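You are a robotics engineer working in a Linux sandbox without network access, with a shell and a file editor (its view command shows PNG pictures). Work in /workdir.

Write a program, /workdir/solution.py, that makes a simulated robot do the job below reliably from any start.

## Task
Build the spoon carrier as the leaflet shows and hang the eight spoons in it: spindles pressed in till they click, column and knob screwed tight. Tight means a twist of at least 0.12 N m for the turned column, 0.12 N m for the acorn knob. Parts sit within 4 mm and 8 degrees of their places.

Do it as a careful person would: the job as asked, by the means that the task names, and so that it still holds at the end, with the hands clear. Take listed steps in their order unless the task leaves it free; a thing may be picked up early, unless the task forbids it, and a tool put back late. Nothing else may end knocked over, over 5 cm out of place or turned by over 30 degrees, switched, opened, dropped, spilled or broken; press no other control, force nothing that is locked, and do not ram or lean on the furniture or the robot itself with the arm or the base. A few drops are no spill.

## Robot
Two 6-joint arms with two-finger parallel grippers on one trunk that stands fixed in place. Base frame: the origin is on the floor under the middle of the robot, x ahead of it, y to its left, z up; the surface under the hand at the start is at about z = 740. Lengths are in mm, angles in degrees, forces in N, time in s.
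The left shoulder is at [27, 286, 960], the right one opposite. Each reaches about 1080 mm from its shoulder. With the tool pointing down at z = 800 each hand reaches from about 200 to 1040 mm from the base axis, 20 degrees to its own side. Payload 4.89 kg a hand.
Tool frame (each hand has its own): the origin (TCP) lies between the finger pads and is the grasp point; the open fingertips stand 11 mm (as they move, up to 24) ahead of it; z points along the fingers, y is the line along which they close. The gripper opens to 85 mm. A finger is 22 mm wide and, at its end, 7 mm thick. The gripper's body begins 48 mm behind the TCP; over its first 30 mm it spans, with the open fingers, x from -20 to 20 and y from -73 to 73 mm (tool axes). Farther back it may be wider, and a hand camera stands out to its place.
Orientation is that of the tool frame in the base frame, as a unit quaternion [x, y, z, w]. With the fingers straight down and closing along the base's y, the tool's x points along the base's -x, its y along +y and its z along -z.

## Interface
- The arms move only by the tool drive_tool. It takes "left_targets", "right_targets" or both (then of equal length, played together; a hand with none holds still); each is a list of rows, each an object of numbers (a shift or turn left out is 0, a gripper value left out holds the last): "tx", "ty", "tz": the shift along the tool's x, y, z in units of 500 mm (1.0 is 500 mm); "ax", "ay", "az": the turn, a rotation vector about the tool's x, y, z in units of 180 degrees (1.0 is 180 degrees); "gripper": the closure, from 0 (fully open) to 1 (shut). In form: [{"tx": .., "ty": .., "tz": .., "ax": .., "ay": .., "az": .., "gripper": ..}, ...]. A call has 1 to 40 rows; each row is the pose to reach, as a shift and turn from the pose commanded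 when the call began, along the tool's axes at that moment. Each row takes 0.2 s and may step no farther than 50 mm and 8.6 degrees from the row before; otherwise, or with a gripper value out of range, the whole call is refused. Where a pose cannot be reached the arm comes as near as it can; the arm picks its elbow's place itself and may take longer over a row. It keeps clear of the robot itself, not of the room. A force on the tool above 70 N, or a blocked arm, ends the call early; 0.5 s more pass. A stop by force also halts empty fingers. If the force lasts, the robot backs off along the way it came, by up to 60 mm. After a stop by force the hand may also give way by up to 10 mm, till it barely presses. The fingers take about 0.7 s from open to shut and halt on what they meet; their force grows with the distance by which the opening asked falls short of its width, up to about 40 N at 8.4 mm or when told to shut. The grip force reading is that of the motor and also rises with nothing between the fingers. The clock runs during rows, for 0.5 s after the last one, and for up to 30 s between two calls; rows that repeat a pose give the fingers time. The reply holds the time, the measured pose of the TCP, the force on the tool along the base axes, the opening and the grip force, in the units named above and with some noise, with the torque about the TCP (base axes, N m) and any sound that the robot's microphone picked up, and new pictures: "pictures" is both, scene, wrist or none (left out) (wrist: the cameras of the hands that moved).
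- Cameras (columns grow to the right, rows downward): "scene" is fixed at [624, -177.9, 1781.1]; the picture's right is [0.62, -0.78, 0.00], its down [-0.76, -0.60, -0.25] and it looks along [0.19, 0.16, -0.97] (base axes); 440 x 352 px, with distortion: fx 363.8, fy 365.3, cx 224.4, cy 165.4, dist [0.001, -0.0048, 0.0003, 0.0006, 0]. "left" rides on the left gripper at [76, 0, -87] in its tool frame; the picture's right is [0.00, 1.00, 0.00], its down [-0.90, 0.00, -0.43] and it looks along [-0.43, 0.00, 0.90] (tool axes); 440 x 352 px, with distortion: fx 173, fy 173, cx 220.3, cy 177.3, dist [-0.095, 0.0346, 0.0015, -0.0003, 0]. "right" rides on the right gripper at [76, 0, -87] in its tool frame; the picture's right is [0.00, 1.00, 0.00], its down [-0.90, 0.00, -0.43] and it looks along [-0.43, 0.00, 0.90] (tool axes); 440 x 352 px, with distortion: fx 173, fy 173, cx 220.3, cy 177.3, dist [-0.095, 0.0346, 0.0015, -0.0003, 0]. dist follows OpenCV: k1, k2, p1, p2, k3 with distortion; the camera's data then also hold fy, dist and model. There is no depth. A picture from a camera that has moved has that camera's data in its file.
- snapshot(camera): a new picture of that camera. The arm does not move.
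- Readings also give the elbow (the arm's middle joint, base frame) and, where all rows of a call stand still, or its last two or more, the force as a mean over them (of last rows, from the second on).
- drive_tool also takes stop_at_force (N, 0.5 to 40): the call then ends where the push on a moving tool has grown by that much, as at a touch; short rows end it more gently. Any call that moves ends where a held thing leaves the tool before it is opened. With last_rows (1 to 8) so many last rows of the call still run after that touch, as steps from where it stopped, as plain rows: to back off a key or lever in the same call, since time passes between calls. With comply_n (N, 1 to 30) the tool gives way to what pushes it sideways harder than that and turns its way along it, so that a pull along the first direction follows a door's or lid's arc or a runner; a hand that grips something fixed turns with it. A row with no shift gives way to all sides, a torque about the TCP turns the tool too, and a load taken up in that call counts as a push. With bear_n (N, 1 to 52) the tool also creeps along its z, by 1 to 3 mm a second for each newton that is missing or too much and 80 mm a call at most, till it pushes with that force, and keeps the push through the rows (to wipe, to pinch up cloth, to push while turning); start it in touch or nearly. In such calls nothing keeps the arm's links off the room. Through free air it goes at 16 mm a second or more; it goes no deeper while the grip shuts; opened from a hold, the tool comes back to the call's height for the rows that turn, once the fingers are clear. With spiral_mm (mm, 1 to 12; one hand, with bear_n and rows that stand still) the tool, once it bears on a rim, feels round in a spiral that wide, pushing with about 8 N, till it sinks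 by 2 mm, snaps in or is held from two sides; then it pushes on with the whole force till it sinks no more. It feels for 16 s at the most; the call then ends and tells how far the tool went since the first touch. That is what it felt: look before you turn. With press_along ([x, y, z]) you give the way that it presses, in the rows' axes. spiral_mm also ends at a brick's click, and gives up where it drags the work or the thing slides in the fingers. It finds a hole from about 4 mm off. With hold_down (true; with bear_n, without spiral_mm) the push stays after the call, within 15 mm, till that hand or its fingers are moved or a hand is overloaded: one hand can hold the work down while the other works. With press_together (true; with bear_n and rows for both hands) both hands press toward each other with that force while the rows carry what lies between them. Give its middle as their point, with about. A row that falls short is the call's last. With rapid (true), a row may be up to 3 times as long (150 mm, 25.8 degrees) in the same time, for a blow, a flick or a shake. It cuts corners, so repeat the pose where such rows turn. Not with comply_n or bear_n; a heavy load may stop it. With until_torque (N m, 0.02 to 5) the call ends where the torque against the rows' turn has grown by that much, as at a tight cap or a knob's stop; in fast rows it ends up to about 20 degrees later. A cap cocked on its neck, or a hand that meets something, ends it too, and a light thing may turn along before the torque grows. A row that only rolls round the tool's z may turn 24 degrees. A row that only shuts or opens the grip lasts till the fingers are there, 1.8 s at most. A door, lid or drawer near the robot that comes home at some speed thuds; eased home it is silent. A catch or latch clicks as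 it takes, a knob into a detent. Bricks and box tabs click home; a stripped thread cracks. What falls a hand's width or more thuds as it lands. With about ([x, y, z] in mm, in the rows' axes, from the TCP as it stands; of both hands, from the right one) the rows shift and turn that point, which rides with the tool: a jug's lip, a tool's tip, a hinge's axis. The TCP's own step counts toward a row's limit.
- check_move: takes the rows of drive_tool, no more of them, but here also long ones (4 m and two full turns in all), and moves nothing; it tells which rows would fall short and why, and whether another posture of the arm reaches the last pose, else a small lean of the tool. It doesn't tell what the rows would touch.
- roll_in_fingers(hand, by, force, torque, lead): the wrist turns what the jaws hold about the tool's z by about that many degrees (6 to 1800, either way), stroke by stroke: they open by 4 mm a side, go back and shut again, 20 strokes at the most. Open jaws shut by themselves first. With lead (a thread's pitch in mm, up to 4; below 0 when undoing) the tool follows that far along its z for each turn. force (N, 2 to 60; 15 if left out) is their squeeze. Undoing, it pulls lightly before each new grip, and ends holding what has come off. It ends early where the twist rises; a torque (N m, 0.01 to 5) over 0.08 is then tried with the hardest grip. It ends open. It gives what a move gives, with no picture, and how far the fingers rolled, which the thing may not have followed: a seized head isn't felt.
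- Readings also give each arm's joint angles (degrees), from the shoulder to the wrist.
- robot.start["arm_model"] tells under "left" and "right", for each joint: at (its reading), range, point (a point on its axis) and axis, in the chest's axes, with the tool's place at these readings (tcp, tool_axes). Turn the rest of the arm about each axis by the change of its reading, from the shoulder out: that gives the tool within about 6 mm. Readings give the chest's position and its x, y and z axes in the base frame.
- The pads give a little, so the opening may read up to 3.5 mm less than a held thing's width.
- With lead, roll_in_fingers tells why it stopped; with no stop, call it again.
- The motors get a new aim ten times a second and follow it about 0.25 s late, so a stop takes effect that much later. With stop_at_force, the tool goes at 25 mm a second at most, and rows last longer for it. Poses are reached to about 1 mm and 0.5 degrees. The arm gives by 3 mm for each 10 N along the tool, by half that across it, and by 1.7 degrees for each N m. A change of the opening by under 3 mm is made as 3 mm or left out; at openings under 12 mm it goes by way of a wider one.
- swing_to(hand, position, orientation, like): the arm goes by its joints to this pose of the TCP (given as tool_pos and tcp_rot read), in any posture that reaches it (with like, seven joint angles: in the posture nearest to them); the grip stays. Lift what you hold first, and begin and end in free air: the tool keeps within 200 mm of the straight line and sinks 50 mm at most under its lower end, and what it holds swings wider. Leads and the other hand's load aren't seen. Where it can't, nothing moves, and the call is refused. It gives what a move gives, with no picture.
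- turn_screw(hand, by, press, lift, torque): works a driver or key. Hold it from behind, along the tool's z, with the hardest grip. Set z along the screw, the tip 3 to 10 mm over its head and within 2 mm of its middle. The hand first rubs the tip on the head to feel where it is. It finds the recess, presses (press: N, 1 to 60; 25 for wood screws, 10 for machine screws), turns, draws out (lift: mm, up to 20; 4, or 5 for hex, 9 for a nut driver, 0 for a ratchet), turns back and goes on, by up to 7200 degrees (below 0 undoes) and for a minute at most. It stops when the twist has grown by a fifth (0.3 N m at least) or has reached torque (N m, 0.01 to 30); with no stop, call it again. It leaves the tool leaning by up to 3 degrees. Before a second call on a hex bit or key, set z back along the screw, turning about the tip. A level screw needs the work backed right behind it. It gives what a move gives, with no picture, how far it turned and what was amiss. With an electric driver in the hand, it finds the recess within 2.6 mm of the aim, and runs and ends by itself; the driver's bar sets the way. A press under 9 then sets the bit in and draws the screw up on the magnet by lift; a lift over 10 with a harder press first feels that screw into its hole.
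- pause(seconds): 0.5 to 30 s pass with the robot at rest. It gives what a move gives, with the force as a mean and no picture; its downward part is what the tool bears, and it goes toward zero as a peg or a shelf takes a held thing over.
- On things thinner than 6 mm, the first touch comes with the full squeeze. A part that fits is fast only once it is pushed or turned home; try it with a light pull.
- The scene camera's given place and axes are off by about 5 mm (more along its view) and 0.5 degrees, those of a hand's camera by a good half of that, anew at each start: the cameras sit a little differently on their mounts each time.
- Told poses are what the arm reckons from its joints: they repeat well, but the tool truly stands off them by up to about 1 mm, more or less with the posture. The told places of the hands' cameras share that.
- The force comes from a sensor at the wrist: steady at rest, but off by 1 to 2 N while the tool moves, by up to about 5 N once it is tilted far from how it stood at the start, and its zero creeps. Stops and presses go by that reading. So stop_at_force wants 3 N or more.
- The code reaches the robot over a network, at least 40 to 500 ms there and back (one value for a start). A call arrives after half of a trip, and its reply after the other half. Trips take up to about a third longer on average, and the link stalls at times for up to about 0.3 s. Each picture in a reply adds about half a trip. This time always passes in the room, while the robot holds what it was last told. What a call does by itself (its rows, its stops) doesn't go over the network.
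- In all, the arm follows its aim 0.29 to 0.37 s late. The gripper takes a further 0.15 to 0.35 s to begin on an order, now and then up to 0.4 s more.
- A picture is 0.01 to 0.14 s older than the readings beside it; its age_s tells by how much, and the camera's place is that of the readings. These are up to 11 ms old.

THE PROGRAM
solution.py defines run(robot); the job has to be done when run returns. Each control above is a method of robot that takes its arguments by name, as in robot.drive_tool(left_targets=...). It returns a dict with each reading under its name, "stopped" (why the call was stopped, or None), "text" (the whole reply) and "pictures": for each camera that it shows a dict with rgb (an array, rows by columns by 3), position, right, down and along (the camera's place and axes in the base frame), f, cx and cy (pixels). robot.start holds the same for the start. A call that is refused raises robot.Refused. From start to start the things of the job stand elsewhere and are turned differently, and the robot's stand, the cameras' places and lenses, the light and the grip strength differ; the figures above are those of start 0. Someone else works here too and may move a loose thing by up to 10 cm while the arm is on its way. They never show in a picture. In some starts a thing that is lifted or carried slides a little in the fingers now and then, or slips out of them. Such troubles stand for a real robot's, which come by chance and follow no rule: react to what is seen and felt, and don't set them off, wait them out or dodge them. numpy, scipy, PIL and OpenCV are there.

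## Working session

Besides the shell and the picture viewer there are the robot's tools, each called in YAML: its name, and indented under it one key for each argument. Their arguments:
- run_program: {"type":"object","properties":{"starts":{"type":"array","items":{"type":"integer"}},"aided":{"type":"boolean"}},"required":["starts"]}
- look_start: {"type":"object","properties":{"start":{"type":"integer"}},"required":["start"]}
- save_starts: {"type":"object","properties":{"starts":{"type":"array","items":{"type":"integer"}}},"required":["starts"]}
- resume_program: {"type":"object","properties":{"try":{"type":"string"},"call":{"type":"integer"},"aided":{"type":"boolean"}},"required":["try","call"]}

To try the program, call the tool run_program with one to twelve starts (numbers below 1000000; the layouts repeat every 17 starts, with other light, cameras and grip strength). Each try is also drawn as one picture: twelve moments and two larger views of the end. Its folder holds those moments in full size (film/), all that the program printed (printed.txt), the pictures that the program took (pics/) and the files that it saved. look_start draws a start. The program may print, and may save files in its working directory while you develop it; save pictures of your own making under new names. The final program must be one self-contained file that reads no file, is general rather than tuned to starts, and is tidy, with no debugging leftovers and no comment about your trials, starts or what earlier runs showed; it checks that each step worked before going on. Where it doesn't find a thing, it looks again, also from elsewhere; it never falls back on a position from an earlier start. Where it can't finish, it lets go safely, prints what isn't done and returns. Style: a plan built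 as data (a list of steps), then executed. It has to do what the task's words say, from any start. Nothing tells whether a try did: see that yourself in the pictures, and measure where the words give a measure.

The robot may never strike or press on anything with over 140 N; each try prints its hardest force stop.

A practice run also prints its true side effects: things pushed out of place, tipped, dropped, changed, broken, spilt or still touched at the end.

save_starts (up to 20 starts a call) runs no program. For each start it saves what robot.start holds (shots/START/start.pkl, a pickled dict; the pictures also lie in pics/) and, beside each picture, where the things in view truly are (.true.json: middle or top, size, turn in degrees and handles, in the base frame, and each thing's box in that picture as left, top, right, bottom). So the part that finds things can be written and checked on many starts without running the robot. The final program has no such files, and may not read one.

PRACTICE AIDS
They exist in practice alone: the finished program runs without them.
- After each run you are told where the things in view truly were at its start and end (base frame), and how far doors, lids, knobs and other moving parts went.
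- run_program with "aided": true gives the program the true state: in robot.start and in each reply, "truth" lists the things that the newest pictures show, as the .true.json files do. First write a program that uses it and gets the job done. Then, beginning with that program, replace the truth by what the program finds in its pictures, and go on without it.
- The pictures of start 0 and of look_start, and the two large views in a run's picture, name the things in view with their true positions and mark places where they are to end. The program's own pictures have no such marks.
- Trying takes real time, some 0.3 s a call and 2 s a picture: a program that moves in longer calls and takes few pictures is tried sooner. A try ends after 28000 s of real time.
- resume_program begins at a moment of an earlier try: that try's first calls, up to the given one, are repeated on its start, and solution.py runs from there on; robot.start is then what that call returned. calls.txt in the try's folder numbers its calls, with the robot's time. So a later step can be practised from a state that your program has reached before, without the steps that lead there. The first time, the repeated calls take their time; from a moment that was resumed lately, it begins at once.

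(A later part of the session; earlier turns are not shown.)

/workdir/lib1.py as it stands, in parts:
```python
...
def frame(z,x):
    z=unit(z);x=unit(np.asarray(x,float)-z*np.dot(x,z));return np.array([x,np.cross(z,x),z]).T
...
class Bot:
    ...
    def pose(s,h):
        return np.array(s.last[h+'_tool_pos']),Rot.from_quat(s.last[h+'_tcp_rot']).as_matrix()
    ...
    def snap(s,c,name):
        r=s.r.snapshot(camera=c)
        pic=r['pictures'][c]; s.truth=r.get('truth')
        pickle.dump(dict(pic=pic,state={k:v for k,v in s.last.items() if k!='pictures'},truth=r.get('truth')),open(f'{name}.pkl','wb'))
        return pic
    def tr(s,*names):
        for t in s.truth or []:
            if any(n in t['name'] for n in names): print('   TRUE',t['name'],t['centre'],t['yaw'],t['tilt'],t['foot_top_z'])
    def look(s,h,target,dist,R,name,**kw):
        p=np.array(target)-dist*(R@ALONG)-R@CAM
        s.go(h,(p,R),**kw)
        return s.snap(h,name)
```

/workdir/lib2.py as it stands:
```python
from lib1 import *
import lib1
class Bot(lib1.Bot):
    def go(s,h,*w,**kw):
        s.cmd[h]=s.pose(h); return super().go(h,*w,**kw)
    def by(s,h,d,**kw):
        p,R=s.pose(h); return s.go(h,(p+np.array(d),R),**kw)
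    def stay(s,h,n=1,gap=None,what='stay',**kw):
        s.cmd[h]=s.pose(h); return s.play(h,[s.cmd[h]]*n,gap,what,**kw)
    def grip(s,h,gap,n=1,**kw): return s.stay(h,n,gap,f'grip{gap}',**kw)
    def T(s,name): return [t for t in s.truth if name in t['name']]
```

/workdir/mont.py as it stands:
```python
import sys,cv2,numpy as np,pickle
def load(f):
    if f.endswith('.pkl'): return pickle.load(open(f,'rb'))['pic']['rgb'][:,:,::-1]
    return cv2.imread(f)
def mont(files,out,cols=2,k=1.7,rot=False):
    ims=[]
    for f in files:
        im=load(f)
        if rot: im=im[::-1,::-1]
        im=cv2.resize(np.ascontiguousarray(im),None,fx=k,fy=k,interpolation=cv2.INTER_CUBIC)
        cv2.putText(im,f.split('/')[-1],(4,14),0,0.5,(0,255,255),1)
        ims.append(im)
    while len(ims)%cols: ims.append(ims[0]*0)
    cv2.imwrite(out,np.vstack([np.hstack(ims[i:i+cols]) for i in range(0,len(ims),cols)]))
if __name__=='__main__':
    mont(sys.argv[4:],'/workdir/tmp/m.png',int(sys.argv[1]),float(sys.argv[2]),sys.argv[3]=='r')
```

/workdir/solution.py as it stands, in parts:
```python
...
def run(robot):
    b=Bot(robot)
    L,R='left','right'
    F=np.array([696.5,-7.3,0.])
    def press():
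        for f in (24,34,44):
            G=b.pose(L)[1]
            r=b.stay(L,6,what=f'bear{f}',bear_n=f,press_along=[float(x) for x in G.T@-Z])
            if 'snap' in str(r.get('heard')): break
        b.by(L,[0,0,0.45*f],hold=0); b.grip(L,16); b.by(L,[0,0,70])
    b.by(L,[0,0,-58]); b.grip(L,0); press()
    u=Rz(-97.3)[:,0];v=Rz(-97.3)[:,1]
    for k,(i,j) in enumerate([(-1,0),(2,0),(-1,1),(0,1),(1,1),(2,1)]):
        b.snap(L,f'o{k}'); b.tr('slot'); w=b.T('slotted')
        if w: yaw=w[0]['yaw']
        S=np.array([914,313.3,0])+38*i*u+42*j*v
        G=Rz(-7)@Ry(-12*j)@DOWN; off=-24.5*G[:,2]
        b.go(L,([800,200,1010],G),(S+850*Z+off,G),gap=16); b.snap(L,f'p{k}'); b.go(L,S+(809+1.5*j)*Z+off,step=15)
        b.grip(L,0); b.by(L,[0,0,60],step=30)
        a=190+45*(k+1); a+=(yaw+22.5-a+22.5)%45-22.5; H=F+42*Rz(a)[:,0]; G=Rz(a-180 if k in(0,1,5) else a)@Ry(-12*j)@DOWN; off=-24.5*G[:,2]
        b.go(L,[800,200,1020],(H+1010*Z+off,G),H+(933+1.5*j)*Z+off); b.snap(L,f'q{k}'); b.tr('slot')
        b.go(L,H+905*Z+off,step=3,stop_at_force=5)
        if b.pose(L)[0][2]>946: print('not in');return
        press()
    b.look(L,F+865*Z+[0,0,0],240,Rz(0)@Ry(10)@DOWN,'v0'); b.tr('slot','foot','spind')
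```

```bash
cd /workdir; python3 - <<'E'
import pickle
for n in ('o0','p0','q0'):
    d=pickle.load(open(f'runs/015_start4/{n}.pkl','rb'))
    print(n,[(t['centre'],t['yaw'],t['tilt']) for t in d['truth'] if 'spindle' in t['name']])
E
python3 mont.py 2 2 n runs/015_start4/{p0,q0}.pkl
```

```text
o0 [([919.0, 351.0, 781.0], -97.0, 0), ([656.0, -15.0, 890.0], -80.0, 0), ([662.0, 15.0, 890.0], -139.0, 0)]
p0 [([919.0, 351.0, 781.0], -97.0, 0), ([656.0, -15.0, 890.0], -80.0, 0), ([662.0, 15.0, 890.0], -139.0, 0)]
q0 [([676.0, -33.0, 907.0], -29.0, 19), ([656.0, -15.0, 890.0], -80.0, 0), ([662.0, 15.0, 890.0], -139.0, 0)]
```

View /workdir/tmp/m.png

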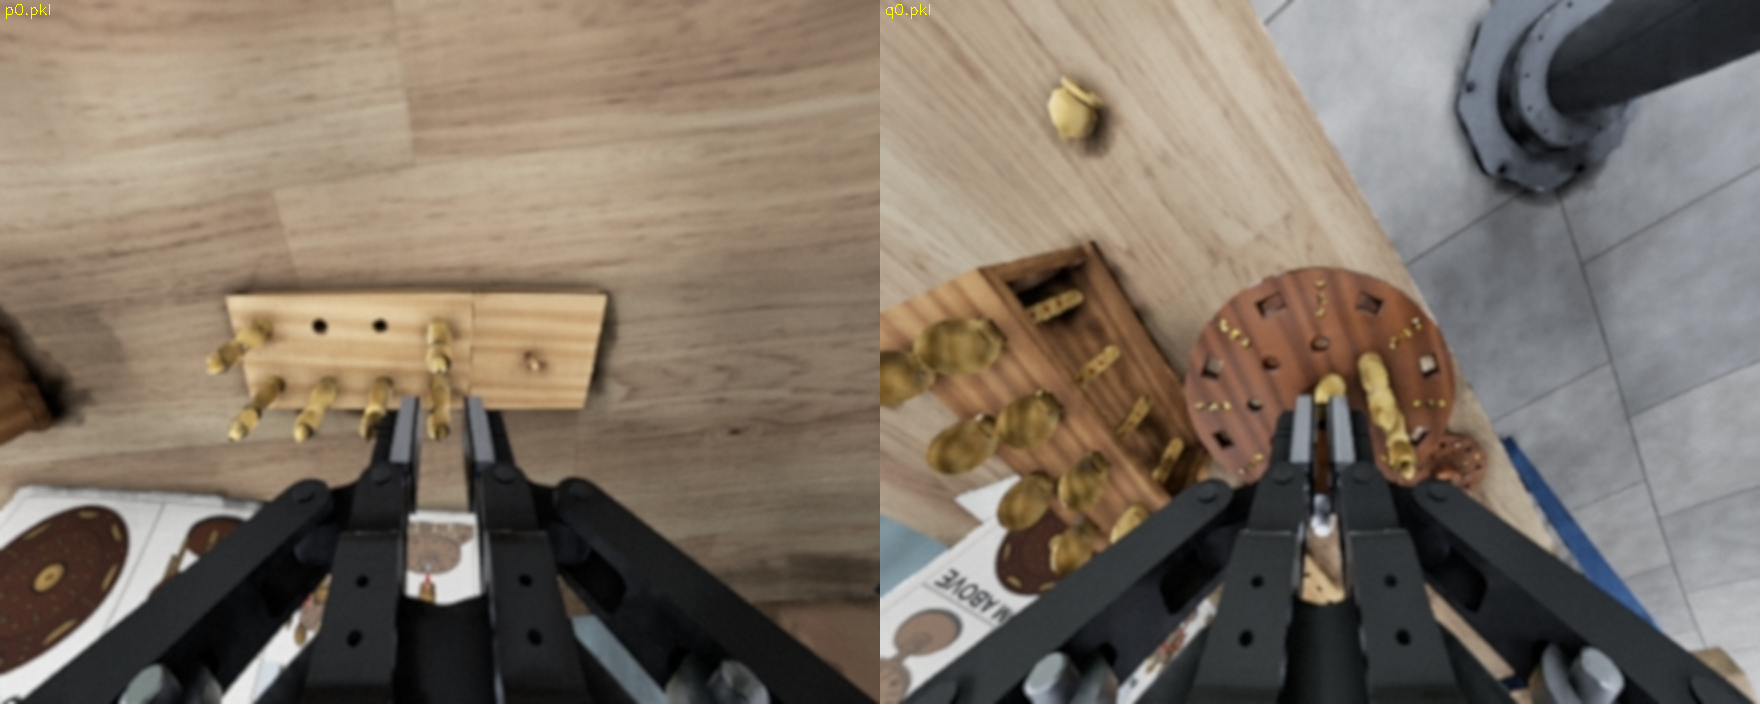

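```bash
cd /workdir; sed -i 's/b.go(L,\[800,200,1020\],(H+1010\*Z+off,G)/b.go(L,[780,200,1060],(H+1030*Z+off,G)/; s/b.go(L,(\[800,200,1010\],G)/b.go(L,([780,200,1030],G)/' solution.py; grep -n "1060" solution.py
```

```text
24:        b.go(L,[780,200,1060],(H+1030*Z+off,G),H+(933+1.5*j)*Z+off); b.snap(L,f'q{k}'); b.tr('slot')
```

resume_program:
  try: "runs/013_start4"
  call: 139
  aided: true

```text
start 4: the program ran to its end; ended at 470 s after 94 calls; force stops 0; side effects: none; picture: runs/016_start4/film.png
truly, at the start (base frame, mm): round foot middle [697.0, -8.0, 766.0], turned -163.0 degrees; slotted wheel middle [724.0, 386.0, 751.0], turned -108.0 degrees; small wheel middle [674.0, 215.0, 751.0], turned -1.0 degrees; boxwood spoon middle [881.0, 4.0, 829.0], turned -102.0 degrees; boxwood spoon middle [869.0, -51.0, 829.0], turned -102.0 degrees; boxwood spoon middle [857.0, -106.0, 829.0], turned -102.0 degrees; boxwood spoon middle [845.0, -160.0, 829.0], turned -102.0 degrees; boxwood spoon middle [936.0, -8.0, 829.0], turned -102.0 degrees; boxwood spoon middle [924.0, -63.0, 829.0], turned -102.0 degrees; boxwood spoon middle [912.0, -118.0, 829.0], turned -102.0 degrees; boxwood spoon middle [899.0, -172.0, 829.0], turned -102.0 degrees; turned column middle [775.0, 176.0, 755.0], turned 37.0 degrees; acorn knob middle [748.0, -257.0, 753.0], turned 16.0 degrees; turned spindle middle [919.0, 351.0, 781.0], turned -97.0 degrees; turned spindle middle [914.0, 313.0, 781.0], turned -97.0 degrees; turned spindle middle [909.0, 276.0, 781.0], turned -97.0 degrees
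truly, at the end (base frame, mm): round foot middle [700.0, -9.0, 766.0], turned 177.0 degrees; slotted wheel middle [700.0, -9.0, 865.0], turned -116.0 degrees; small wheel middle [674.0, 215.0, 751.0], turned -1.0 degrees; boxwood spoon middle [881.0, 4.0, 829.0], turned -102.0 degrees; boxwood spoon middle [869.0, -51.0, 829.0], turned -102.0 degrees; boxwood spoon middle [857.0, -106.0, 829.0], turned -102.0 degrees; boxwood spoon middle [845.0, -160.0, 829.0], turned -102.0 degrees; boxwood spoon middle [936.0, -8.0, 829.0], turned -102.0 degrees; boxwood spoon middle [924.0, -63.0, 829.0], turned -102.0 degrees; boxwood spoon middle [912.0, -118.0, 829.0], turned -102.0 degrees; boxwood spoon middle [899.0, -172.0, 829.0], turned -102.0 degrees; turned column middle [700.0, -9.0, 865.0], turned 132.0 degrees; acorn knob middle [748.0, -257.0, 753.0], turned 16.0 degrees; turned spindle middle [669.0, -37.0, 890.0], turned -49.0 degrees; turned spindle middle [659.0, -7.0, 890.0], turned -94.0 degrees; turned spindle middle [672.0, 21.0, 890.0], turned -153.0 degrees
p 0.0 23.9   
 436.1 l bear44 [722.7  18.6 888.7] err [ 0.1 -0.1 -0.3] F [-5.0, 5.0, 43.3] T [-0.16, 0.45, -0.14] gap 0.0 23.3   
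 437.0 l go [722.4  18.6 889. ] err [ -0.3   0.  -19.5] F [1.0, -1.1, 6.0] T [-0.11, -0.09, 0.02] gap 0.0 24.2   
 438.8 l grip16 [722.3  18.5 889.8] err [-0.1 -0.1  0.8] F [-0.9, 0.5, 1.8] T [-0.06, -0.13, -0.01] gap 15.8 0.1   
 440.1 l go [722.1  18.4 955.2] err [-0.2 -0.1 -4.6] F [-0.1, 0.6, -0.4] T [-0.07, -0.04, 0.0] gap 15.8 0.1   
   TRUE slotted wheel [700.0, -9.0, 865.0] -113.0 0 [854.0, 876.0]
 443.8 l go [940.4 233.8 873.9] err [-0.5  0.6 -0.1] F [-0.5, 0.5, -0.1] T [-0.09, -0.08, 0.0] gap 15.8 0.0   
 445.4 l go [941.  233.4 834.2] err [ 0.1  0.2 -0.3] F [-0.6, 0.1, 0.2] T [-0.04, -0.07, 0.01] gap 15.8 0.1   
 447.0 l grip0 [941.5 233.5 839. ] err [0.5 0.1 4.8] F [-0.9, 1.3, 7.8] T [-0.14, -0.05, -0.02] gap 0.0 23.3   
 448.1 l go [941.2 232.8 893.8] err [-0.3 -0.7 -5.2] F [-0.7, 0.3, 0.0] T [-0.06, -0.1, 0.0] gap 0.0 28.0 stopped in row 3 (left hand): the held thing left the tool; the commanded pose is now the measured one  
 453.0 l go [697.1  39.7 958.6] err [ 0.2 -0.1  0.1] F [-0.1, -0.1, 0.3] T [0.01, -0.02, 0.01] gap 0.0 26.8   
   TRUE slotted wheel [700.0, -9.0, 865.0] -113.0 0 [854.0, 876.0]
 456.1 l go [697.2  39.9 929. ] err [0.3 0.1 0. ] F [-0.1, 0.0, 0.3] T [-0.02, -0.02, 0.01] gap 0.0 26.9   
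 458.1 l bear24 [697.1  39.8 893.7] err [ -0.1  -0.1 -35.3] F [0.0, 0.4, 0.3] T [-0.07, -0.01, 0.01] gap 0.0 27.6   
 460.0 l bear34 [697.2  39.9 886.6] err [ 0.1  0.1 -7.1] F [-7.4, 2.0, 33.9] T [0.23, 0.13, 0.01] gap 0.0 23.6   
 461.9 l bear44 [697.1  39.9 886.5] err [-0.1  0.  -0.1] F [-7.5, 4.1, 43.4] T [0.31, 0.17, -0.01] gap 0.0 24.0   
 462.9 l go [697.3  39.9 886.8] err [  0.2   0.  -19.5] F [-0.8, -0.2, 7.0] T [0.04, -0.01, -0.02] gap 0.0 24.0   
 464.6 l grip16 [697.1  39.9 887.6] err [-0.2  0.   0.8] F [-0.3, 0.1, 1.3] T [0.04, -0.04, 0.01] gap 15.8 0.3   
 466.0 l go [697.2  39.5 954.1] err [ 0.1 -0.4 -3.5] F [-0.2, 0.3, -0.6] T [-0.08, -0.03, 0.0] gap 15.8 0.1   
 469.4 l go [692.   -6.8 997.4] err [-0.2  0.5 -0.1] F [-0.4, -0.1, 0.0] T [0.02, -0.06, -0.01] gap 15.8 0.0   
   TRUE round foot [700.0, -9.0, 766.0] 177.0 0 [740.0, 792.0]
   TRUE slotted wheel [700.0, -9.0, 865.0] -116.0 0 [854.0, 876.0]
   TRUE turned spindle [669.0, -37.0, 890.0] -49.0 0 [855.0, 924.0]
   TRUE turned spindle [659.0, -7.0, 890.0] -94.0 0 [855.0, 924.0]
   TRUE turned spindle [672.0, 21.0, 890.0] -153.0 0 [855.0, 924.0]
```

```bash
cd /workdir; sed 's/stopped in row/sir/; s/ T \[[^]]*\]//' runs/016_start4/printed.txt | cut -c1-150 | sed -n '10,82p'
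```

```text
 327.9 l grip0 [918.8 350.7 833.5] err [ 0.   0.2 -0.1] F [-0.1, 0.2, 0.0] gap 6.1 31.7   
 329.2 l go [918.5 350.4 893.1] err [-0.3 -0.3 -0.4] F [0.0, 0.5, -0.5] gap 6.1 31.7   
 333.6 l go [673.  -42.2 957.5] err [-0.3  0.1  0. ] F [-0.8, 0.6, 0.4] gap 6.1 32.2   
   TRUE slotted wheel [697.0, -7.0, 865.0] -101.0 0 [854.0, 876.0]
 336.1 l go [673.4 -42.4 941.9] err [ 0.1 -0.1 12.4] F [0.3, 0.2, 1.3] gap 6.1 32.1 sir 9 (left hand): TOUCH  
 338.0 l bear24 [672.6 -44.2 938.6] err [-0.8 -1.8 -3.3] F [-4.4, -2.2, 23.5] gap 6.1 31.7   {'heard': 'snap'}
 338.9 l go [672.7 -42.3 939.3] err [  0.1   1.9 -10.1] F [-0.6, -2.3, 4.4] gap 6.1 31.9   
 340.7 l grip16 [672.7 -42.2 939.6] err [0.  0.1 0.3] F [0.4, -0.4, 0.3] gap 15.8 0.1   
 342.1 l go [ 673.4  -42.1 1007.9] err [ 0.7  0.1 -1.7] F [-0.5, 0.1, -0.5] gap 15.8 0.1   
   TRUE slotted wheel [697.0, -7.0, 865.0] -101.0 0 [854.0, 876.0]
 345.7 l go [904.4 238.2 875. ] err [0.1 0.3 0.5] F [-0.9, 0.1, 0.2] gap 15.8 0.0   
 347.6 l go [904.5 237.4 833.2] err [ 0.2 -0.5 -0.3] F [-0.3, 0.2, 0.4] gap 15.8 0.0   
 349.1 l grip0 [904.6 237.4 833.3] err [0.1 0.  0.1] F [-0.6, 0.1, 0.7] gap 6.1 31.9   
 350.4 l go [904.5 237.5 893.2] err [-0.1  0.1 -0.1] F [-0.1, 0.1, -1.0] gap 6.1 31.7   
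 355.8 l go [704.1 -47.8 956.6] err [-0.8  0.7 -0.9] F [0.0, 0.2, 0.3] gap 6.1 31.6   
   TRUE slotted wheel [697.0, -7.0, 865.0] -101.0 0 [854.0, 876.0]
 358.3 l go [704.8 -48.6 941.6] err [-0.1 -0.1 12.1] F [0.1, -0.1, 1.2] gap 6.1 31.9 sir 9 (left hand): TOUCH  
 360.2 l bear24 [705.1 -50.4 938.6] err [ 0.3 -1.8 -3. ] F [-0.7, -3.7, 23.3] gap 6.1 32.2   {'heard': 'snap'}
 361.1 l go [705.1 -49.2 939.2] err [  0.    1.2 -10.2] F [0.3, -1.9, 4.7] gap 6.1 31.9   
 362.7 l grip16 [705.1 -49.1 939.2] err [0.  0.1 0. ] F [-0.3, 0.3, 0.4] gap 15.8 0.2   
 364.1 l go [ 704.8  -49.4 1006.2] err [-0.3 -0.3 -3. ] F [-0.5, -0.5, -0.5] gap 15.8 0.2   
   TRUE slotted wheel [696.0, -7.0, 865.0] -102.0 0 [854.0, 876.0]
 369.3 l go [954.8 346.8 872.8] err [-0.6  0.5 -1.2] F [-0.3, -0.1, 0.2] gap 15.8 0.1   
 371.0 l go [955.4 346.3 834.5] err [-0.  0.  0.] F [-0.8, 0.2, 0.1] gap 15.8 0.1   
 372.6 l grip0 [955.9 346.1 838.9] err [ 0.5 -0.2  4.4] F [-1.6, 0.2, 7.9] gap 0.0 23.8   
 373.6 l go [955.6 346.  894.6] err [-0.3 -0.1 -4.3] F [0.0, 0.4, -0.2] gap 0.0 27.7 sir 3 (left hand): the held thing left the tool; the commanded po
 377.8 l go [726.8 -28.4 958.5] err [-0.1 -0.2  0. ] F [-0.2, 1.0, 0.2] gap 0.0 27.6   
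   TRUE slotted wheel [696.0, -7.0, 865.0] -102.0 0 [854.0, 876.0]
 380.9 l go [726.9 -28.7 929.1] err [-0.  -0.5  0.1] F [0.2, 0.2, 0.8] gap 0.0 27.4   
 382.8 l bear24 [727.3 -28.5 895.2] err [  0.4   0.2 -33.9] F [-0.8, 1.0, 4.0] gap 0.0 27.5   
 384.8 l bear34 [728.9 -28.9 894.1] err [ 1.6 -0.4 -1.1] F [0.4, 0.6, 34.3] gap 0.0 27.5   
 386.7 l bear44 [729.  -29.3 893.8] err [ 0.1 -0.4 -0.3] F [-1.6, 1.7, 44.9] gap 0.0 26.9   
 387.6 l go [727.8 -28.5 894.3] err [ -1.2   0.8 -19.3] F [0.5, 0.9, 11.8] gap 0.0 26.8   
 389.5 l grip16 [728.4 -27.1 895.5] err [0.6 1.4 1.2] F [0.7, 3.8, 2.1] gap 15.5 0.0   
 390.8 l go [725.9 -29.9 958.4] err [-2.5 -2.8 -7.1] F [-0.5, 0.3, -0.5] gap 15.8 0.1   
   TRUE slotted wheel [700.0, -9.0, 865.0] -115.0 0 [854.0, 876.0]
 394.3 l go [950.3 308.5 874. ] err [-0.3 -0.1  0. ] F [-0.7, 0.5, -0.3] gap 15.8 0.1   
 396.0 l go [950.3 308.9 834.6] err [-0.3  0.3  0.1] F [-0.4, 0.9, 0.7] gap 15.8 0.1   
 397.3 l grip0 [950.5 309.  839. ] err [0.2 0.1 4.4] F [-0.4, 0.1, 6.7] gap 0.0 23.9   
 398.4 l go [951.1 309.  894.3] err [ 0.6  0.  -4.7] F [-0.1, 0.4, -0.1] gap 0.0 27.3 sir 3 (left hand): the held thing left the tool; the commanded p
 402.1 l go [733.4  -9.3 959.2] err [ 0.  -0.4  0.7] F [-0.6, 0.4, 0.2] gap 0.0 26.8   
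   TRUE slotted wheel [700.0, -9.0, 865.0] -115.0 0 [854.0, 876.0]
 405.4 l go [733.2  -9.4 928.8] err [-0.2 -0.5 -0.2] F [-0.5, 0.3, 0.6] gap 0.0 27.2   
 407.4 l bear24 [733.7  -8.5 892.7] err [  0.5   0.9 -36.1] F [-0.4, 0.2, -0.1] gap 0.0 27.9   
 409.3 l bear34 [733.4  -8.8 889.5] err [-0.3 -0.3 -3.2] F [-6.7, 4.6, 34.4] gap 0.0 23.5   
 411.2 l bear44 [733.4  -8.8 889.4] err [ 0.   0.  -0.1] F [-8.4, 5.5, 43.1] gap 0.0 23.9   
 412.2 l go [733.5  -8.7 889.6] err [  0.1   0.1 -19.6] F [-1.7, 1.3, 9.5] gap 0.0 24.0   
 413.9 l grip16 [733.4  -8.7 890.2] err [-0.1  0.   0.6] F [-0.1, 0.0, 1.5] gap 15.8 0.0   
 415.3 l go [733.8  -9.  955. ] err [ 0.4 -0.3 -5.2] F [-0.9, 0.4, -0.5] gap 15.8 0.0   
   TRUE slotted wheel [700.0, -9.0, 865.0] -112.0 0 [854.0, 876.0]
 418.8 l go [946.9 270.4 873.1] err [ 1.1 -0.5 -0.9] F [-0.5, 0.1, -0.1] gap 15.8 0.1   
 420.4 l go [945.8 271.1 834.5] err [0.  0.2 0. ] F [-0.2, 0.5, -0.2] gap 15.8 0.1   
 422.0 l grip0 [946.2 271.1 839. ] err [0.4 0.  4.5] F [-0.7, 0.3, 6.8] gap 0.0 24.6   
 423.0 l go [946.1 270.8 895. ] err [-0.1 -0.3 -4. ] F [-0.8, 0.2, 0.3] gap 0.0 27.3 sir 3 (left hand): the held thing left the tool; the commanded po
 427.2 l go [722.3  19.2 958.4] err [-0.1  0.2 -0.1] F [-0.5, 0.6, -0.6] gap 0.0 26.9   
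   TRUE slotted wheel [700.0, -9.0, 865.0] -112.0 0 [854.0, 876.0]
 430.2 l go [722.2  19.4 928.8] err [-0.2  0.4 -0.2] F [-0.5, 0.5, 0.3] gap 0.0 27.7   
 432.2 l bear24 [722.   18.5 892.8] err [ -0.2  -0.9 -36. ] F [-0.3, 0.0, 0.6] gap 0.0 27.1   
 434.1 l bear34 [722.6  18.7 889. ] err [ 0.6  0.2 -3.8] F [-5.5, 5.4, 34.1] gap 0.0 23.9   
 436.1 l bear44 [722.7  18.6 888.7] err [ 0.1 -0.1 -0.3] F [-5.0, 5.0, 43.3] gap 0.0 23.3   
 437.0 l go [722.4  18.6 889. ] err [ -0.3   0.  -19.5] F [1.0, -1.1, 6.0] gap 0.0 24.2   
 438.8 l grip16 [722.3  18.5 889.8] err [-0.1 -0.1  0.8] F [-0.9, 0.5, 1.8] gap 15.8 0.1   
 440.1 l go [722.1  18.4 955.2] err [-0.2 -0.1 -4.6] F [-0.1, 0.6, -0.4] gap 15.8 0.1   
   TRUE slotted wheel [700.0, -9.0, 865.0] -113.0 0 [854.0, 876.0]
 443.8 l go [940.4 233.8 873.9] err [-0.5  0.6 -0.1] F [-0.5, 0.5, -0.1] gap 15.8 0.0   
 445.4 l go [941.  233.4 834.2] err [ 0.1  0.2 -0.3] F [-0.6, 0.1, 0.2] gap 15.8 0.1   
 447.0 l grip0 [941.5 233.5 839. ] err [0.5 0.1 4.8] F [-0.9, 1.3, 7.8] gap 0.0 23.3   
 448.1 l go [941.2 232.8 893.8] err [-0.3 -0.7 -5.2] F [-0.7, 0.3, 0.0] gap 0.0 28.0 sir 3 (left hand): the held thing left the tool; the commanded po
 453.0 l go [697.1  39.7 958.6] err [ 0.2 -0.1  0.1] F [-0.1, -0.1, 0.3] gap 0.0 26.8   
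   TRUE slotted wheel [700.0, -9.0, 865.0] -113.0 0 [854.0, 876.0]
 456.1 l go [697.2  39.9 929. ] err [0.3 0.1 0. ] F [-0.1, 0.0, 0.3] gap 0.0 26.9   
 458.1 l bear24 [697.1  39.8 893.7] err [ -0.1  -0.1 -35.3] F [0.0, 0.4, 0.3] gap 0.0 27.6   
 460.0 l bear34 [697.2  39.9 886.6] err [ 0.1  0.1 -7.1] F [-7.4, 2.0, 33.9] gap 0.0 23.6   
```

```bash
cd /workdir; grep -n -E " 36[2-9]\.[0-9] s" runs/016_start4/calls.txt; cat > solution.py <<'E'
import sys,os
sys.path.insert(0,'/workdir')
from lib2 import *
def run(robot):
    b=Bot(robot)
    L,R='left','right'
    F=np.array([696.2,-7.2,0.])
    b.snap(L,'a'); b.tr('slot','spin'); yaw=b.T('slotted')[0]['yaw']
    H=F+42*Rz(yaw+22.5)[:,0]; G=b.pose(L)[1]
    b.go(L,H+950*Z)
    for s in (66,64.5,63.5,62.5,61.5,60.5,59.5,58):
        b.go(L,H+(855+s+24.5)*Z); b.grip(L,0); b.grip(L,16)
    b.by(L,[0,0,70])
    def press(H,mode):
        G=b.pose(L)[1];G=frame(-Z,G[:,0])
        b.go(L,(H+(957 if mode<2 else 944)*Z+(mode==1)*3.5*G[:,1],G)); b.grip(L,0)
        for f in (24,34,44):
            r=b.stay(L,6,what=f'bear{f}',bear_n=f)
            if 'snap' in str(r.get('heard')): break
        if mode==0:b.stay(L,6,what=f'bear50',bear_n=50);f=50
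        b.by(L,[0,0,0.45*f],hold=0); b.grip(L,16); b.by(L,[0,0,70])
    u=Rz(-97.3)[:,0];v=Rz(-97.3)[:,1]
    for k,(i,j) in list(enumerate([(-1,0),(2,0),(-1,1),(0,1),(1,1),(2,1)]))[2:]:
        b.snap(L,f'o{k}'); b.tr('slot'); w=b.T('slotted')
        if w: yaw=w[0]['yaw']
        S=np.array([914,313.3,0])+38*i*u+42*j*v
        G=Rz(-7)@Ry(-12*j)@DOWN; off=-24.5*G[:,2]
        b.go(L,([780,200,1030],G),(S+850*Z+off,G),gap=22); b.snap(L,f'p{k}'); b.go(L,S+787*Z+off,step=15)
        b.grip(L,0); b.by(L,[0,0,80],step=30)
        if b.last['left_finger_gap']<10: print('empty');return
        a=190+45*(k+1); a+=(yaw+22.5-a+22.5)%45-22.5; H=F+42*Rz(a)[:,0]; G=Rz(a-180)@Ry(-12*j)@DOWN; off=-24.5*G[:,2]
        b.go(L,[780,200,1060],(H+1030*Z+off,G),H+911*Z+off); b.snap(L,f'q{k}'); b.tr('slot')
        b.go(L,H+885*Z+off,step=3,stop_at_force=5)
        if b.pose(L)[0][2]>926: print('not in');return
        b.grip(L,20); b.by(L,[0,0,36]); 
        press(H,k%3)
    b.look(L,F+865*Z+[0,0,0],240,Rz(0)@Ry(10)@DOWN,'v0'); b.tr('slot','foot','spind')
E
```

```text
170:170 362.7 s drive_tool
171:171 364.1 s drive_tool
172:172 364.2 s snapshot
173:173 369.3 s drive_tool
174:174 369.4 s snapshot
```

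resume_program:
  try: "runs/016_start4"
  call: 172
  aided: true

```text
start 4: the program crashed; ended at 409 s after 33 calls; force stops 0; side effects: sc spindle4 is still touched; picture: runs/017_start4/film.png
truly, at the start (base frame, mm): round foot middle [697.0, -8.0, 766.0], turned -163.0 degrees; slotted wheel middle [724.0, 386.0, 751.0], turned -108.0 degrees; small wheel middle [674.0, 215.0, 751.0], turned -1.0 degrees; boxwood spoon middle [881.0, 4.0, 829.0], turned -102.0 degrees; boxwood spoon middle [869.0, -51.0, 829.0], turned -102.0 degrees; boxwood spoon middle [857.0, -106.0, 829.0], turned -102.0 degrees; boxwood spoon middle [845.0, -160.0, 829.0], turned -102.0 degrees; boxwood spoon middle [936.0, -8.0, 829.0], turned -102.0 degrees; boxwood spoon middle [924.0, -63.0, 829.0], turned -102.0 degrees; boxwood spoon middle [912.0, -118.0, 829.0], turned -102.0 degrees; boxwood spoon middle [899.0, -172.0, 829.0], turned -102.0 degrees; turned column middle [775.0, 176.0, 755.0], turned 37.0 degrees; acorn knob middle [748.0, -257.0, 753.0], turned 16.0 degrees; turned spindle middle [919.0, 351.0, 781.0], turned -97.0 degrees; turned spindle middle [914.0, 313.0, 781.0], turned -97.0 degrees; turned spindle middle [909.0, 276.0, 781.0], turned -97.0 degrees
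truly, at the end (base frame, mm): round foot middle [696.0, -7.0, 766.0], turned -180.0 degrees; slotted wheel middle [696.0, -7.0, 865.0], turned -104.0 degrees; small wheel middle [674.0, 215.0, 751.0], turned -1.0 degrees; boxwood spoon middle [881.0, 4.0, 829.0], turned -102.0 degrees; boxwood spoon middle [869.0, -51.0, 829.0], turned -102.0 degrees; boxwood spoon middle [857.0, -106.0, 829.0], turned -102.0 degrees; boxwood spoon middle [845.0, -160.0, 829.0], turned -102.0 degrees; boxwood spoon middle [936.0, -8.0, 829.0], turned -102.0 degrees; boxwood spoon middle [924.0, -63.0, 829.0], turned -102.0 degrees; boxwood spoon middle [912.0, -118.0, 829.0], turned -102.0 degrees; boxwood spoon middle [899.0, -172.0, 829.0], turned -102.0 degrees; turned column middle [696.0, -7.0, 865.0], turned 135.0 degrees; acorn knob middle [748.0, -257.0, 753.0], turned 16.0 degrees; turned spindle middle [672.0, -40.0, 890.0], turned -37.0 degrees; turned spindle middle [656.0, -14.0, 890.0], turned -83.0 degrees; turned spindle middle [663.0, 17.0, 890.0], turned -142.0 degrees
p 15.8 0.0   
 390.2 l go [702.1 -48.5 938.7] err [-0.3  0.2 -0.3] F [-0.3, 0.2, -0.2] T [-0.03, -0.04, 0.0] gap 15.8 0.1   
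 391.5 l grip0 [702.2 -48.5 938.7] err [0.1 0.  0. ] F [-0.2, 0.3, -0.1] T [-0.05, -0.04, 0.01] gap 0.0 27.7   
 393.2 l grip16 [702.2 -48.5 938.7] err [0. 0. 0.] F [-0.1, 0.1, -0.4] T [-0.02, -0.03, 0.01] gap 15.8 0.1   
 394.4 l go [702.7 -49.4 937.7] err [ 0.3 -0.7  0.2] F [-0.6, 0.3, 0.4] T [-0.06, -0.1, 0.0] gap 15.8 0.0   
 395.7 l grip0 [702.7 -49.4 937.7] err [0. 0. 0.] F [-0.8, -0.1, 0.3] T [0.0, -0.11, 0.0] gap 0.0 28.2   
 397.1 l grip16 [702.7 -49.4 937.7] err [0. 0. 0.] F [-0.3, 0.2, 0.0] T [-0.03, -0.05, 0.0] gap 15.8 0.1   
 398.4 l go [ 702.6  -48.7 1007.9] err [-0.1  0.7  0.2] F [-0.5, 0.3, -0.3] T [-0.05, -0.08, 0.0] gap 15.8 0.0   
   TRUE slotted wheel [696.0, -7.0, 865.0] -104.0 0 [854.0, 876.0]
 403.7 l go [955.3 346.4 873.2] err [-0.1  0.1 -0.8] F [-0.7, 0.2, 0.0] T [-0.05, -0.11, 0.02] gap 22.0 0.0   
 405.8 l go [955.1 346.5 810.7] err [-0.3  0.2 -0.3] F [0.0, 0.1, 0.3] T [-0.03, 0.0, 0.02] gap 22.0 0.0   
 407.1 l grip0 [955.1 346.5 810.7] err [0. 0. 0.] F [-0.3, 0.0, 0.2] T [0.0, -0.04, 0.03] gap 12.2 34.4   
 408.7 l go [955.4 346.6 891.1] err [0.3 0.1 0.4] F [-0.1, 0.7, -0.8] T [-0.12, -0.04, -0.01] gap 12.2 34.1   
Traceback (most recent call last):
  File "solution.py", line 32, in run
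    b.go(L,[780,200,1060],(H+1030*Z+off,G),H+911*Z+off); b.snap(L,f'q{k}'); b.tr('slot')
    ~~~~^^^^^^^^^^^^^^^^^^^^^^^^^^^^^^^^^^^^^^^^^^^^^^^
  File "/workdir/lib2.py", line 5, in go
    s.cmd[h]=s.pose(h); return super().go(h,*w,**kw)
                               ~~~~~~~~~~^^^^^^^^^^^
  File "/workdir/lib1.py", line 58, in go
    poses+=interp(h,p0,R0,p,R,step,turn);p0,R0=p,R
           ~~~~~~^^^^^^^^^^^^^^^^^^^^^^^
  File "/workdir/lib1.py", line 20, in interp
    if m.min()<1 or (q[:,:5]<LO[:5]).any() or (q[:,:5]>HI[:5]).any(): raise RuntimeError(f'unreachable {h} {p1} {m.min()} {q.min(0)} {q.max(0)}')
                                                                      ^^^^^^^^^^^^^^^^^^^^^^^^^^^^^^^^^^^^^^^^^^^^^^^^^^^^^^^^^^^^^^^^^^^^^^^^^^^
RuntimeError: unreachable left [ 734.06  -35.21 1053.96] -15.89756689541639 [ 6.66 28.85  0.   53.29 89.76 -0.12] [ 25.25  65.07  69.35 110.06 101.85 168.99]
```

```bash
cd /workdir; sed 's/stopped in row/sir/; s/ T \[[^]]*\]//' runs/017_start4/printed.txt | cut -c1-130 | grep -v -E "grip16| go .*gap 15.8" | head -n 50
```

```text
   TRUE slotted wheel [696.0, -7.0, 865.0] -104.0 0 [854.0, 876.0]
   TRUE turned spindle [672.0, -40.0, 890.0] -37.0 0 [855.0, 924.0]
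   TRUE turned spindle [656.0, -14.0, 890.0] -83.0 0 [855.0, 924.0]
   TRUE turned spindle [663.0, 17.0, 890.0] -142.0 0 [855.0, 924.0]
 368.3 l grip0 [702.2 -48.4 945.7] err [ 0.  -0.1  0. ] F [-0.2, 0.1, 0.4] gap 0.0 27.6   
 372.1 l grip0 [702.2 -48.5 943.6] err [0. 0. 0.] F [-0.3, -0.6, 0.2] gap 0.0 27.5   
 376.0 l grip0 [702.7 -49.3 943.7] err [0. 0. 0.] F [-0.4, -0.3, -0.1] gap 0.0 27.5   
 379.8 l grip0 [702.2 -48.5 941.5] err [0. 0. 0.] F [-0.5, -0.4, 0.4] gap 0.0 27.5   
 383.6 l grip0 [702.  -48.5 940.6] err [-0.1 -0.1  0. ] F [-0.2, -0.4, -0.1] gap 0.0 27.5   
 387.7 l grip0 [702.8 -49.1 940.4] err [0. 0. 0.] F [-0.5, 0.3, 0.0] gap 0.0 27.0   
 391.5 l grip0 [702.2 -48.5 938.7] err [0.1 0.  0. ] F [-0.2, 0.3, -0.1] gap 0.0 27.7   
 395.7 l grip0 [702.7 -49.4 937.7] err [0. 0. 0.] F [-0.8, -0.1, 0.3] gap 0.0 28.2   
   TRUE slotted wheel [696.0, -7.0, 865.0] -104.0 0 [854.0, 876.0]
 403.7 l go [955.3 346.4 873.2] err [-0.1  0.1 -0.8] F [-0.7, 0.2, 0.0] gap 22.0 0.0   
 405.8 l go [955.1 346.5 810.7] err [-0.3  0.2 -0.3] F [0.0, 0.1, 0.3] gap 22.0 0.0   
 407.1 l grip0 [955.1 346.5 810.7] err [0. 0. 0.] F [-0.3, 0.0, 0.2] gap 12.2 34.4   
 408.7 l go [955.4 346.6 891.1] err [0.3 0.1 0.4] F [-0.1, 0.7, -0.8] gap 12.2 34.1   
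Traceback (most recent call last):
  File "solution.py", line 32, in run
    b.go(L,[780,200,1060],(H+1030*Z+off,G),H+911*Z+off); b.snap(L,f'q{k}'); b.tr('slot')
    ~~~~^^^^^^^^^^^^^^^^^^^^^^^^^^^^^^^^^^^^^^^^^^^^^^^
  File "/workdir/lib2.py", line 5, in go
    s.cmd[h]=s.pose(h); return super().go(h,*w,**kw)
                               ~~~~~~~~~~^^^^^^^^^^^
  File "/workdir/lib1.py", line 58, in go
    poses+=interp(h,p0,R0,p,R,step,turn);p0,R0=p,R
           ~~~~~~^^^^^^^^^^^^^^^^^^^^^^^
  File "/workdir/lib1.py", line 20, in interp
    if m.min()<1 or (q[:,:5]<LO[:5]).any() or (q[:,:5]>HI[:5]).any(): raise RuntimeError(f'unreachable {h} {p1} {m.min()} {q.min(0
                                                                      ^^^^^^^^^^^^^^^^^^^^^^^^^^^^^^^^^^^^^^^^^^^^^^^^^^^^^^^^^^^^
RuntimeError: unreachable left [ 734.06  -35.21 1053.96] -15.89756689541639 [ 6.66 28.85  0.   53.29 89.76 -0.12] [ 25.25  65.07  
```

```bash
cd /workdir; python3 mont.py 2 1.6 n runs/017_start4/{a,o2,p2}.pkl runs/016_start4/o2.pkl; ls runs/017_start4/film; head -n 3 runs/017_start4/calls.txt; sed -n '140,175p' runs/017_start4/calls.txt | tr '\n' ';'
```

```text
00_313s.png
01_313s.png
02_334s.png
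03_334s.png
04_356s.png
05_356s.png
06_375s.png
07_375s.png
08_394s.png
09_394s.png
10_409s.png
11_409s.png
1 1.6 s drive_tool
2 4.1 s drive_tool
3 4.2 s snapshot
140 314.3 s drive_tool;141 315.6 s drive_tool;142 317.6 s drive_tool;143 318.5 s drive_tool;144 319.9 s drive_tool;145 321.2 s drive_tool;146 321.3 s snapshot;147 324.7 s drive_tool;148 324.8 s snapshot;149 326.4 s drive_tool;150 327.9 s drive_tool;151 329.2 s drive_tool;152 333.6 s drive_tool;153 333.7 s snapshot;154 336.1 s drive_tool;155 338.0 s drive_tool;156 338.9 s drive_tool;157 340.7 s drive_tool;158 342.1 s drive_tool;159 342.1 s snapshot;160 345.7 s drive_tool;161 345.8 s snapshot;162 347.6 s drive_tool;163 349.1 s drive_tool;164 350.4 s drive_tool;165 355.7 s drive_tool;166 355.8 s snapshot;167 358.8 s drive_tool;168 360.8 s drive_tool;169 361.7 s drive_tool;170 363.0 s drive_tool;171 364.4 s drive_tool;172 364.5 s snapshot;173 364.6 s snapshot;174 365.8 s drive_tool;175 366.9 s drive_tool;
```

View /workdir/tmp/m.png

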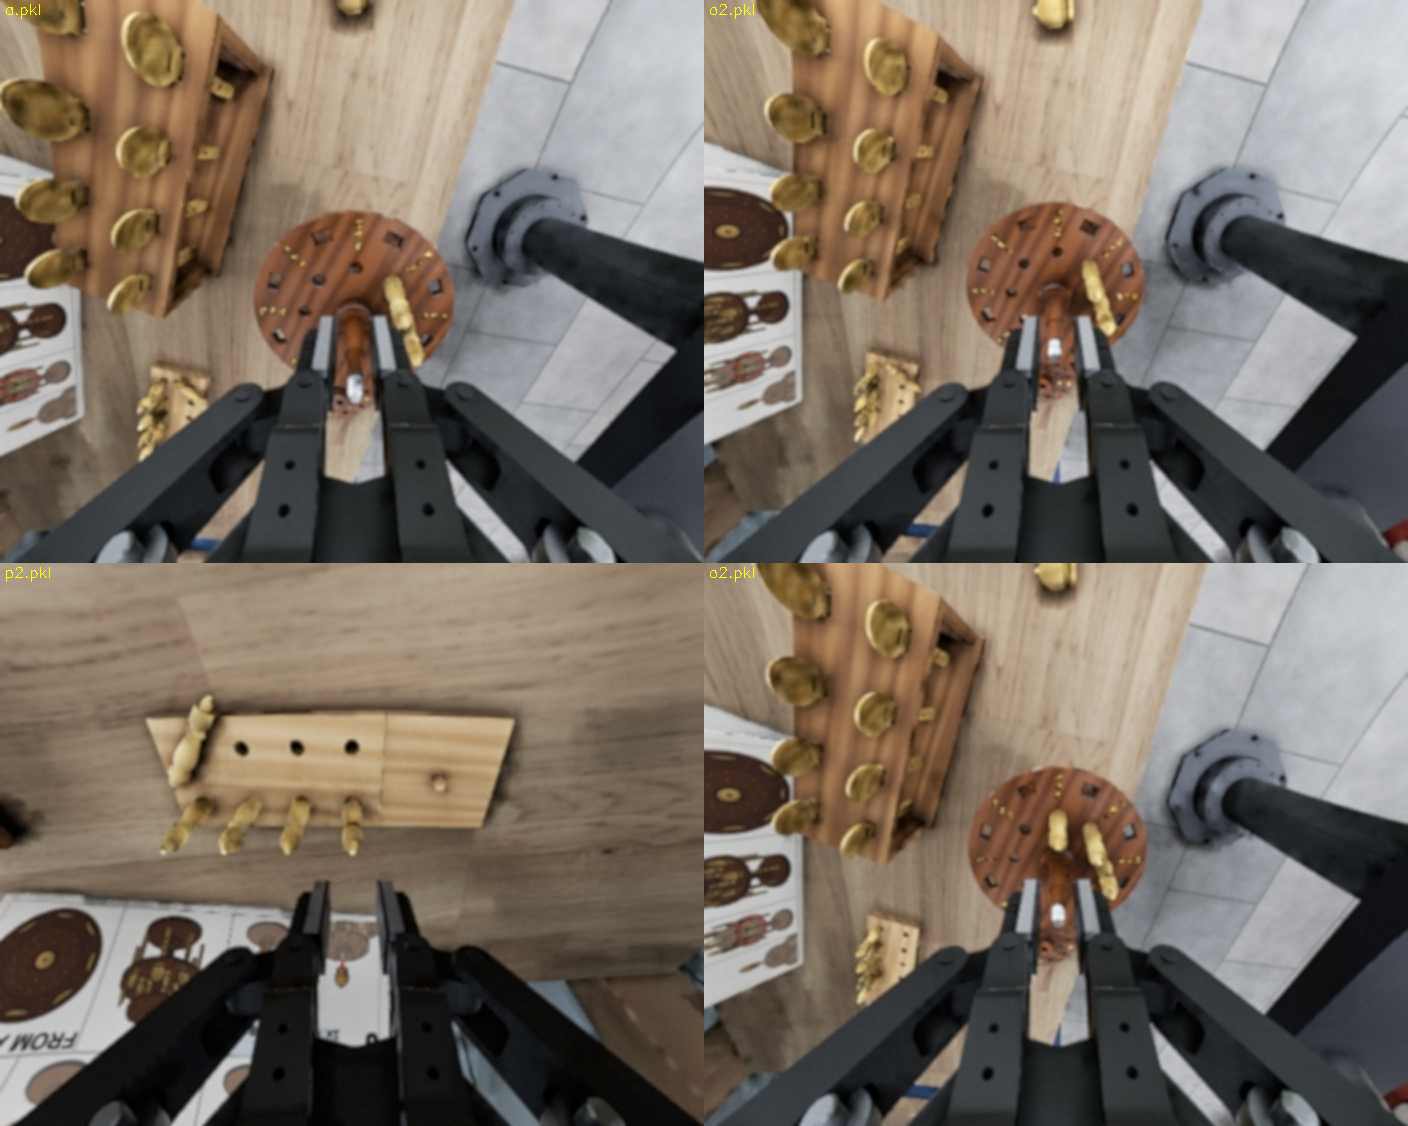

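```bash
cd /workdir; python3 - <<'E'
s=open('solution.py').read()
s=s.replace("H=F+42*Rz(yaw+22.5)[:,0]; G=b.pose(L)[1]\n    b.go(L,H+950*Z)","H=F+42*Rz(yaw-22.5)[:,0]; G=Rz(yaw-22.5-180)@DOWN\n    b.go(L,(H+990*Z,G),H+950*Z)")
s=s.replace("G=Rz(a-180)@Ry(-12*j)@DOWN","G=Rz(a if k<5 else a-180)@Ry(-12*j)@DOWN")
s=s.replace("(H+1030*Z+off,G)","(H+1010*Z+off,G)")
open('solution.py','w').write(s)
E
```

```text
(no output)
```

resume_program:
  try: "runs/016_start4"
  call: 172
  aided: true

```text
start 4: the program ran to its end; ended at 513 s after 98 calls; force stops 0; side effects: none; picture: runs/018_start4/film.png
truly, at the start (base frame, mm): round foot middle [697.0, -8.0, 766.0], turned -163.0 degrees; slotted wheel middle [724.0, 386.0, 751.0], turned -108.0 degrees; small wheel middle [674.0, 215.0, 751.0], turned -1.0 degrees; boxwood spoon middle [881.0, 4.0, 829.0], turned -102.0 degrees; boxwood spoon middle [869.0, -51.0, 829.0], turned -102.0 degrees; boxwood spoon middle [857.0, -106.0, 829.0], turned -102.0 degrees; boxwood spoon middle [845.0, -160.0, 829.0], turned -102.0 degrees; boxwood spoon middle [936.0, -8.0, 829.0], turned -102.0 degrees; boxwood spoon middle [924.0, -63.0, 829.0], turned -102.0 degrees; boxwood spoon middle [912.0, -118.0, 829.0], turned -102.0 degrees; boxwood spoon middle [899.0, -172.0, 829.0], turned -102.0 degrees; turned column middle [775.0, 176.0, 755.0], turned 37.0 degrees; acorn knob middle [748.0, -257.0, 753.0], turned 16.0 degrees; turned spindle middle [919.0, 351.0, 781.0], turned -97.0 degrees; turned spindle middle [914.0, 313.0, 781.0], turned -97.0 degrees; turned spindle middle [909.0, 276.0, 781.0], turned -97.0 degrees
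truly, at the end (base frame, mm): round foot middle [696.0, -7.0, 766.0], turned -180.0 degrees; slotted wheel middle [696.0, -8.0, 865.0], turned -106.0 degrees; small wheel middle [674.0, 215.0, 751.0], turned -1.0 degrees; boxwood spoon middle [881.0, 4.0, 829.0], turned -102.0 degrees; boxwood spoon middle [869.0, -51.0, 829.0], turned -102.0 degrees; boxwood spoon middle [857.0, -106.0, 829.0], turned -102.0 degrees; boxwood spoon middle [845.0, -160.0, 829.0], turned -102.0 degrees; boxwood spoon middle [936.0, -8.0, 829.0], turned -102.0 degrees; boxwood spoon middle [924.0, -63.0, 829.0], turned -102.0 degrees; boxwood spoon middle [912.0, -118.0, 829.0], turned -102.0 degrees; boxwood spoon middle [899.0, -172.0, 829.0], turned -102.0 degrees; turned column middle [696.0, -7.0, 865.0], turned 135.0 degrees; acorn knob middle [748.0, -257.0, 753.0], turned 16.0 degrees; turned spindle middle [671.0, -40.0, 890.0], turned -39.0 degrees; turned spindle middle [656.0, -13.0, 890.0], turned -85.0 degrees; turned spindle middle [664.0, 18.0, 890.0], turned -144.0 degrees
 -1.   -0.8 -10.1] F [0.7, 1.3, 5.4] T [0.07, -0.07, 0.01] gap 0.0 26.6   
 481.5 l grip16 [718.   29.6 947.4] err [-0.5  0.   0.8] F [-0.2, -0.3, 0.3] T [0.05, -0.03, 0.01] gap 15.8 0.0   
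 482.8 l go [ 717.3   29.  1015.1] err [-0.7 -0.6 -2.3] F [-0.5, -0.1, -0.4] T [0.0, -0.07, 0.0] gap 15.8 0.1   
   TRUE slotted wheel [696.0, -7.0, 865.0] -106.0 0 [854.0, 876.0]
 486.7 l go [940.8 233.3 872.8] err [-0.1  0.1 -1.2] F [-0.7, 0.2, 0.0] T [-0.05, -0.11, 0.01] gap 22.0 0.1   
 488.8 l go [941.3 232.8 811.2] err [ 0.4 -0.4  0.2] F [0.3, 0.1, -0.1] T [-0.03, 0.03, 0.03] gap 22.0 0.1   
 490.1 l grip0 [941.3 232.8 811.2] err [0. 0. 0.] F [0.3, 0.2, 0.2] T [-0.05, 0.02, 0.02] gap 12.2 33.9   
 491.6 l go [941.6 232.8 891.1] err [ 0.3  0.  -0.1] F [-0.2, 0.1, -0.7] T [-0.04, -0.06, 0.0] gap 12.2 34.0   
 496.4 l go [689.9  40.7 935.5] err [-1.   1.1  0.5] F [-0.4, -0.5, -0.1] T [0.05, -0.06, 0.03] gap 12.2 34.0   
   TRUE slotted wheel [696.0, -7.0, 865.0] -106.0 0 [854.0, 876.0]
 498.7 l go [690.8  40.  919.2] err [-0.1  0.4 10.2] F [-0.9, -0.9, 0.5] T [-0.06, -0.16, 0.04] gap 12.2 33.3 stopped in row 8 (left hand): TOUCH  
 500.1 l grip20 [690.7  39.9 919.3] err [-0.1 -0.1  0.1] F [-0.8, -0.2, 0.3] T [0.02, -0.11, 0.03] gap 20.2 0.1   
 501.2 l go [690.9  40.  955.7] err [0.2 0.1 0.4] F [-0.3, 0.3, -0.1] T [-0.07, -0.05, -0.01] gap 20.2 0.1   
 502.5 l go [691.7  34.4 944.8] err [ 0.3 -0.1  0.8] F [-0.3, 0.4, 0.0] T [-0.06, -0.03, 0.01] gap 20.2 0.0   
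 503.9 l grip0 [691.7  34.6 947.5] err [0.  0.2 2.7] F [-0.5, -0.2, 5.6] T [0.09, -0.04, 0.0] gap 0.0 23.9   
 505.8 l bear24 [692.3  35.7 945.8] err [ 0.6  1.1 -1.7] F [-1.4, 5.0, 24.3] T [0.11, -0.01, 0.0] gap 0.0 23.5   {'heard': 'snap'}
 506.8 l go [691.7  35.5 946.2] err [ -0.6  -0.2 -10.4] F [-0.6, 1.5, 4.4] T [0.02, -0.05, 0.01] gap 0.0 23.8   
 508.5 l grip16 [691.4  35.6 945.8] err [-0.3  0.1 -0.4] F [-0.3, 0.3, 0.0] T [-0.06, -0.05, 0.01] gap 15.8 0.1   
 509.9 l go [ 691.4   34.2 1014.3] err [ 0.  -1.4 -1.5] F [-0.4, -0.1, -0.3] T [0.0, -0.05, 0.0] gap 15.8 0.1   
 513.0 l go [691.9  -6.6 998. ] err [-0.   0.6  0.5] F [-0.3, 0.0, 0.2] T [0.01, -0.04, 0.0] gap 15.8 0.0   
   TRUE round foot [696.0, -7.0, 766.0] -180.0 0 [740.0, 792.0]
   TRUE slotted wheel [696.0, -8.0, 865.0] -106.0 0 [854.0, 876.0]
   TRUE turned spindle [671.0, -40.0, 890.0] -39.0 0 [855.0, 924.0]
   TRUE turned spindle [656.0, -13.0, 890.0] -85.0 0 [855.0, 924.0]
   TRUE turned spindle [664.0, 18.0, 890.0] -144.0 0 [855.0, 924.0]
```

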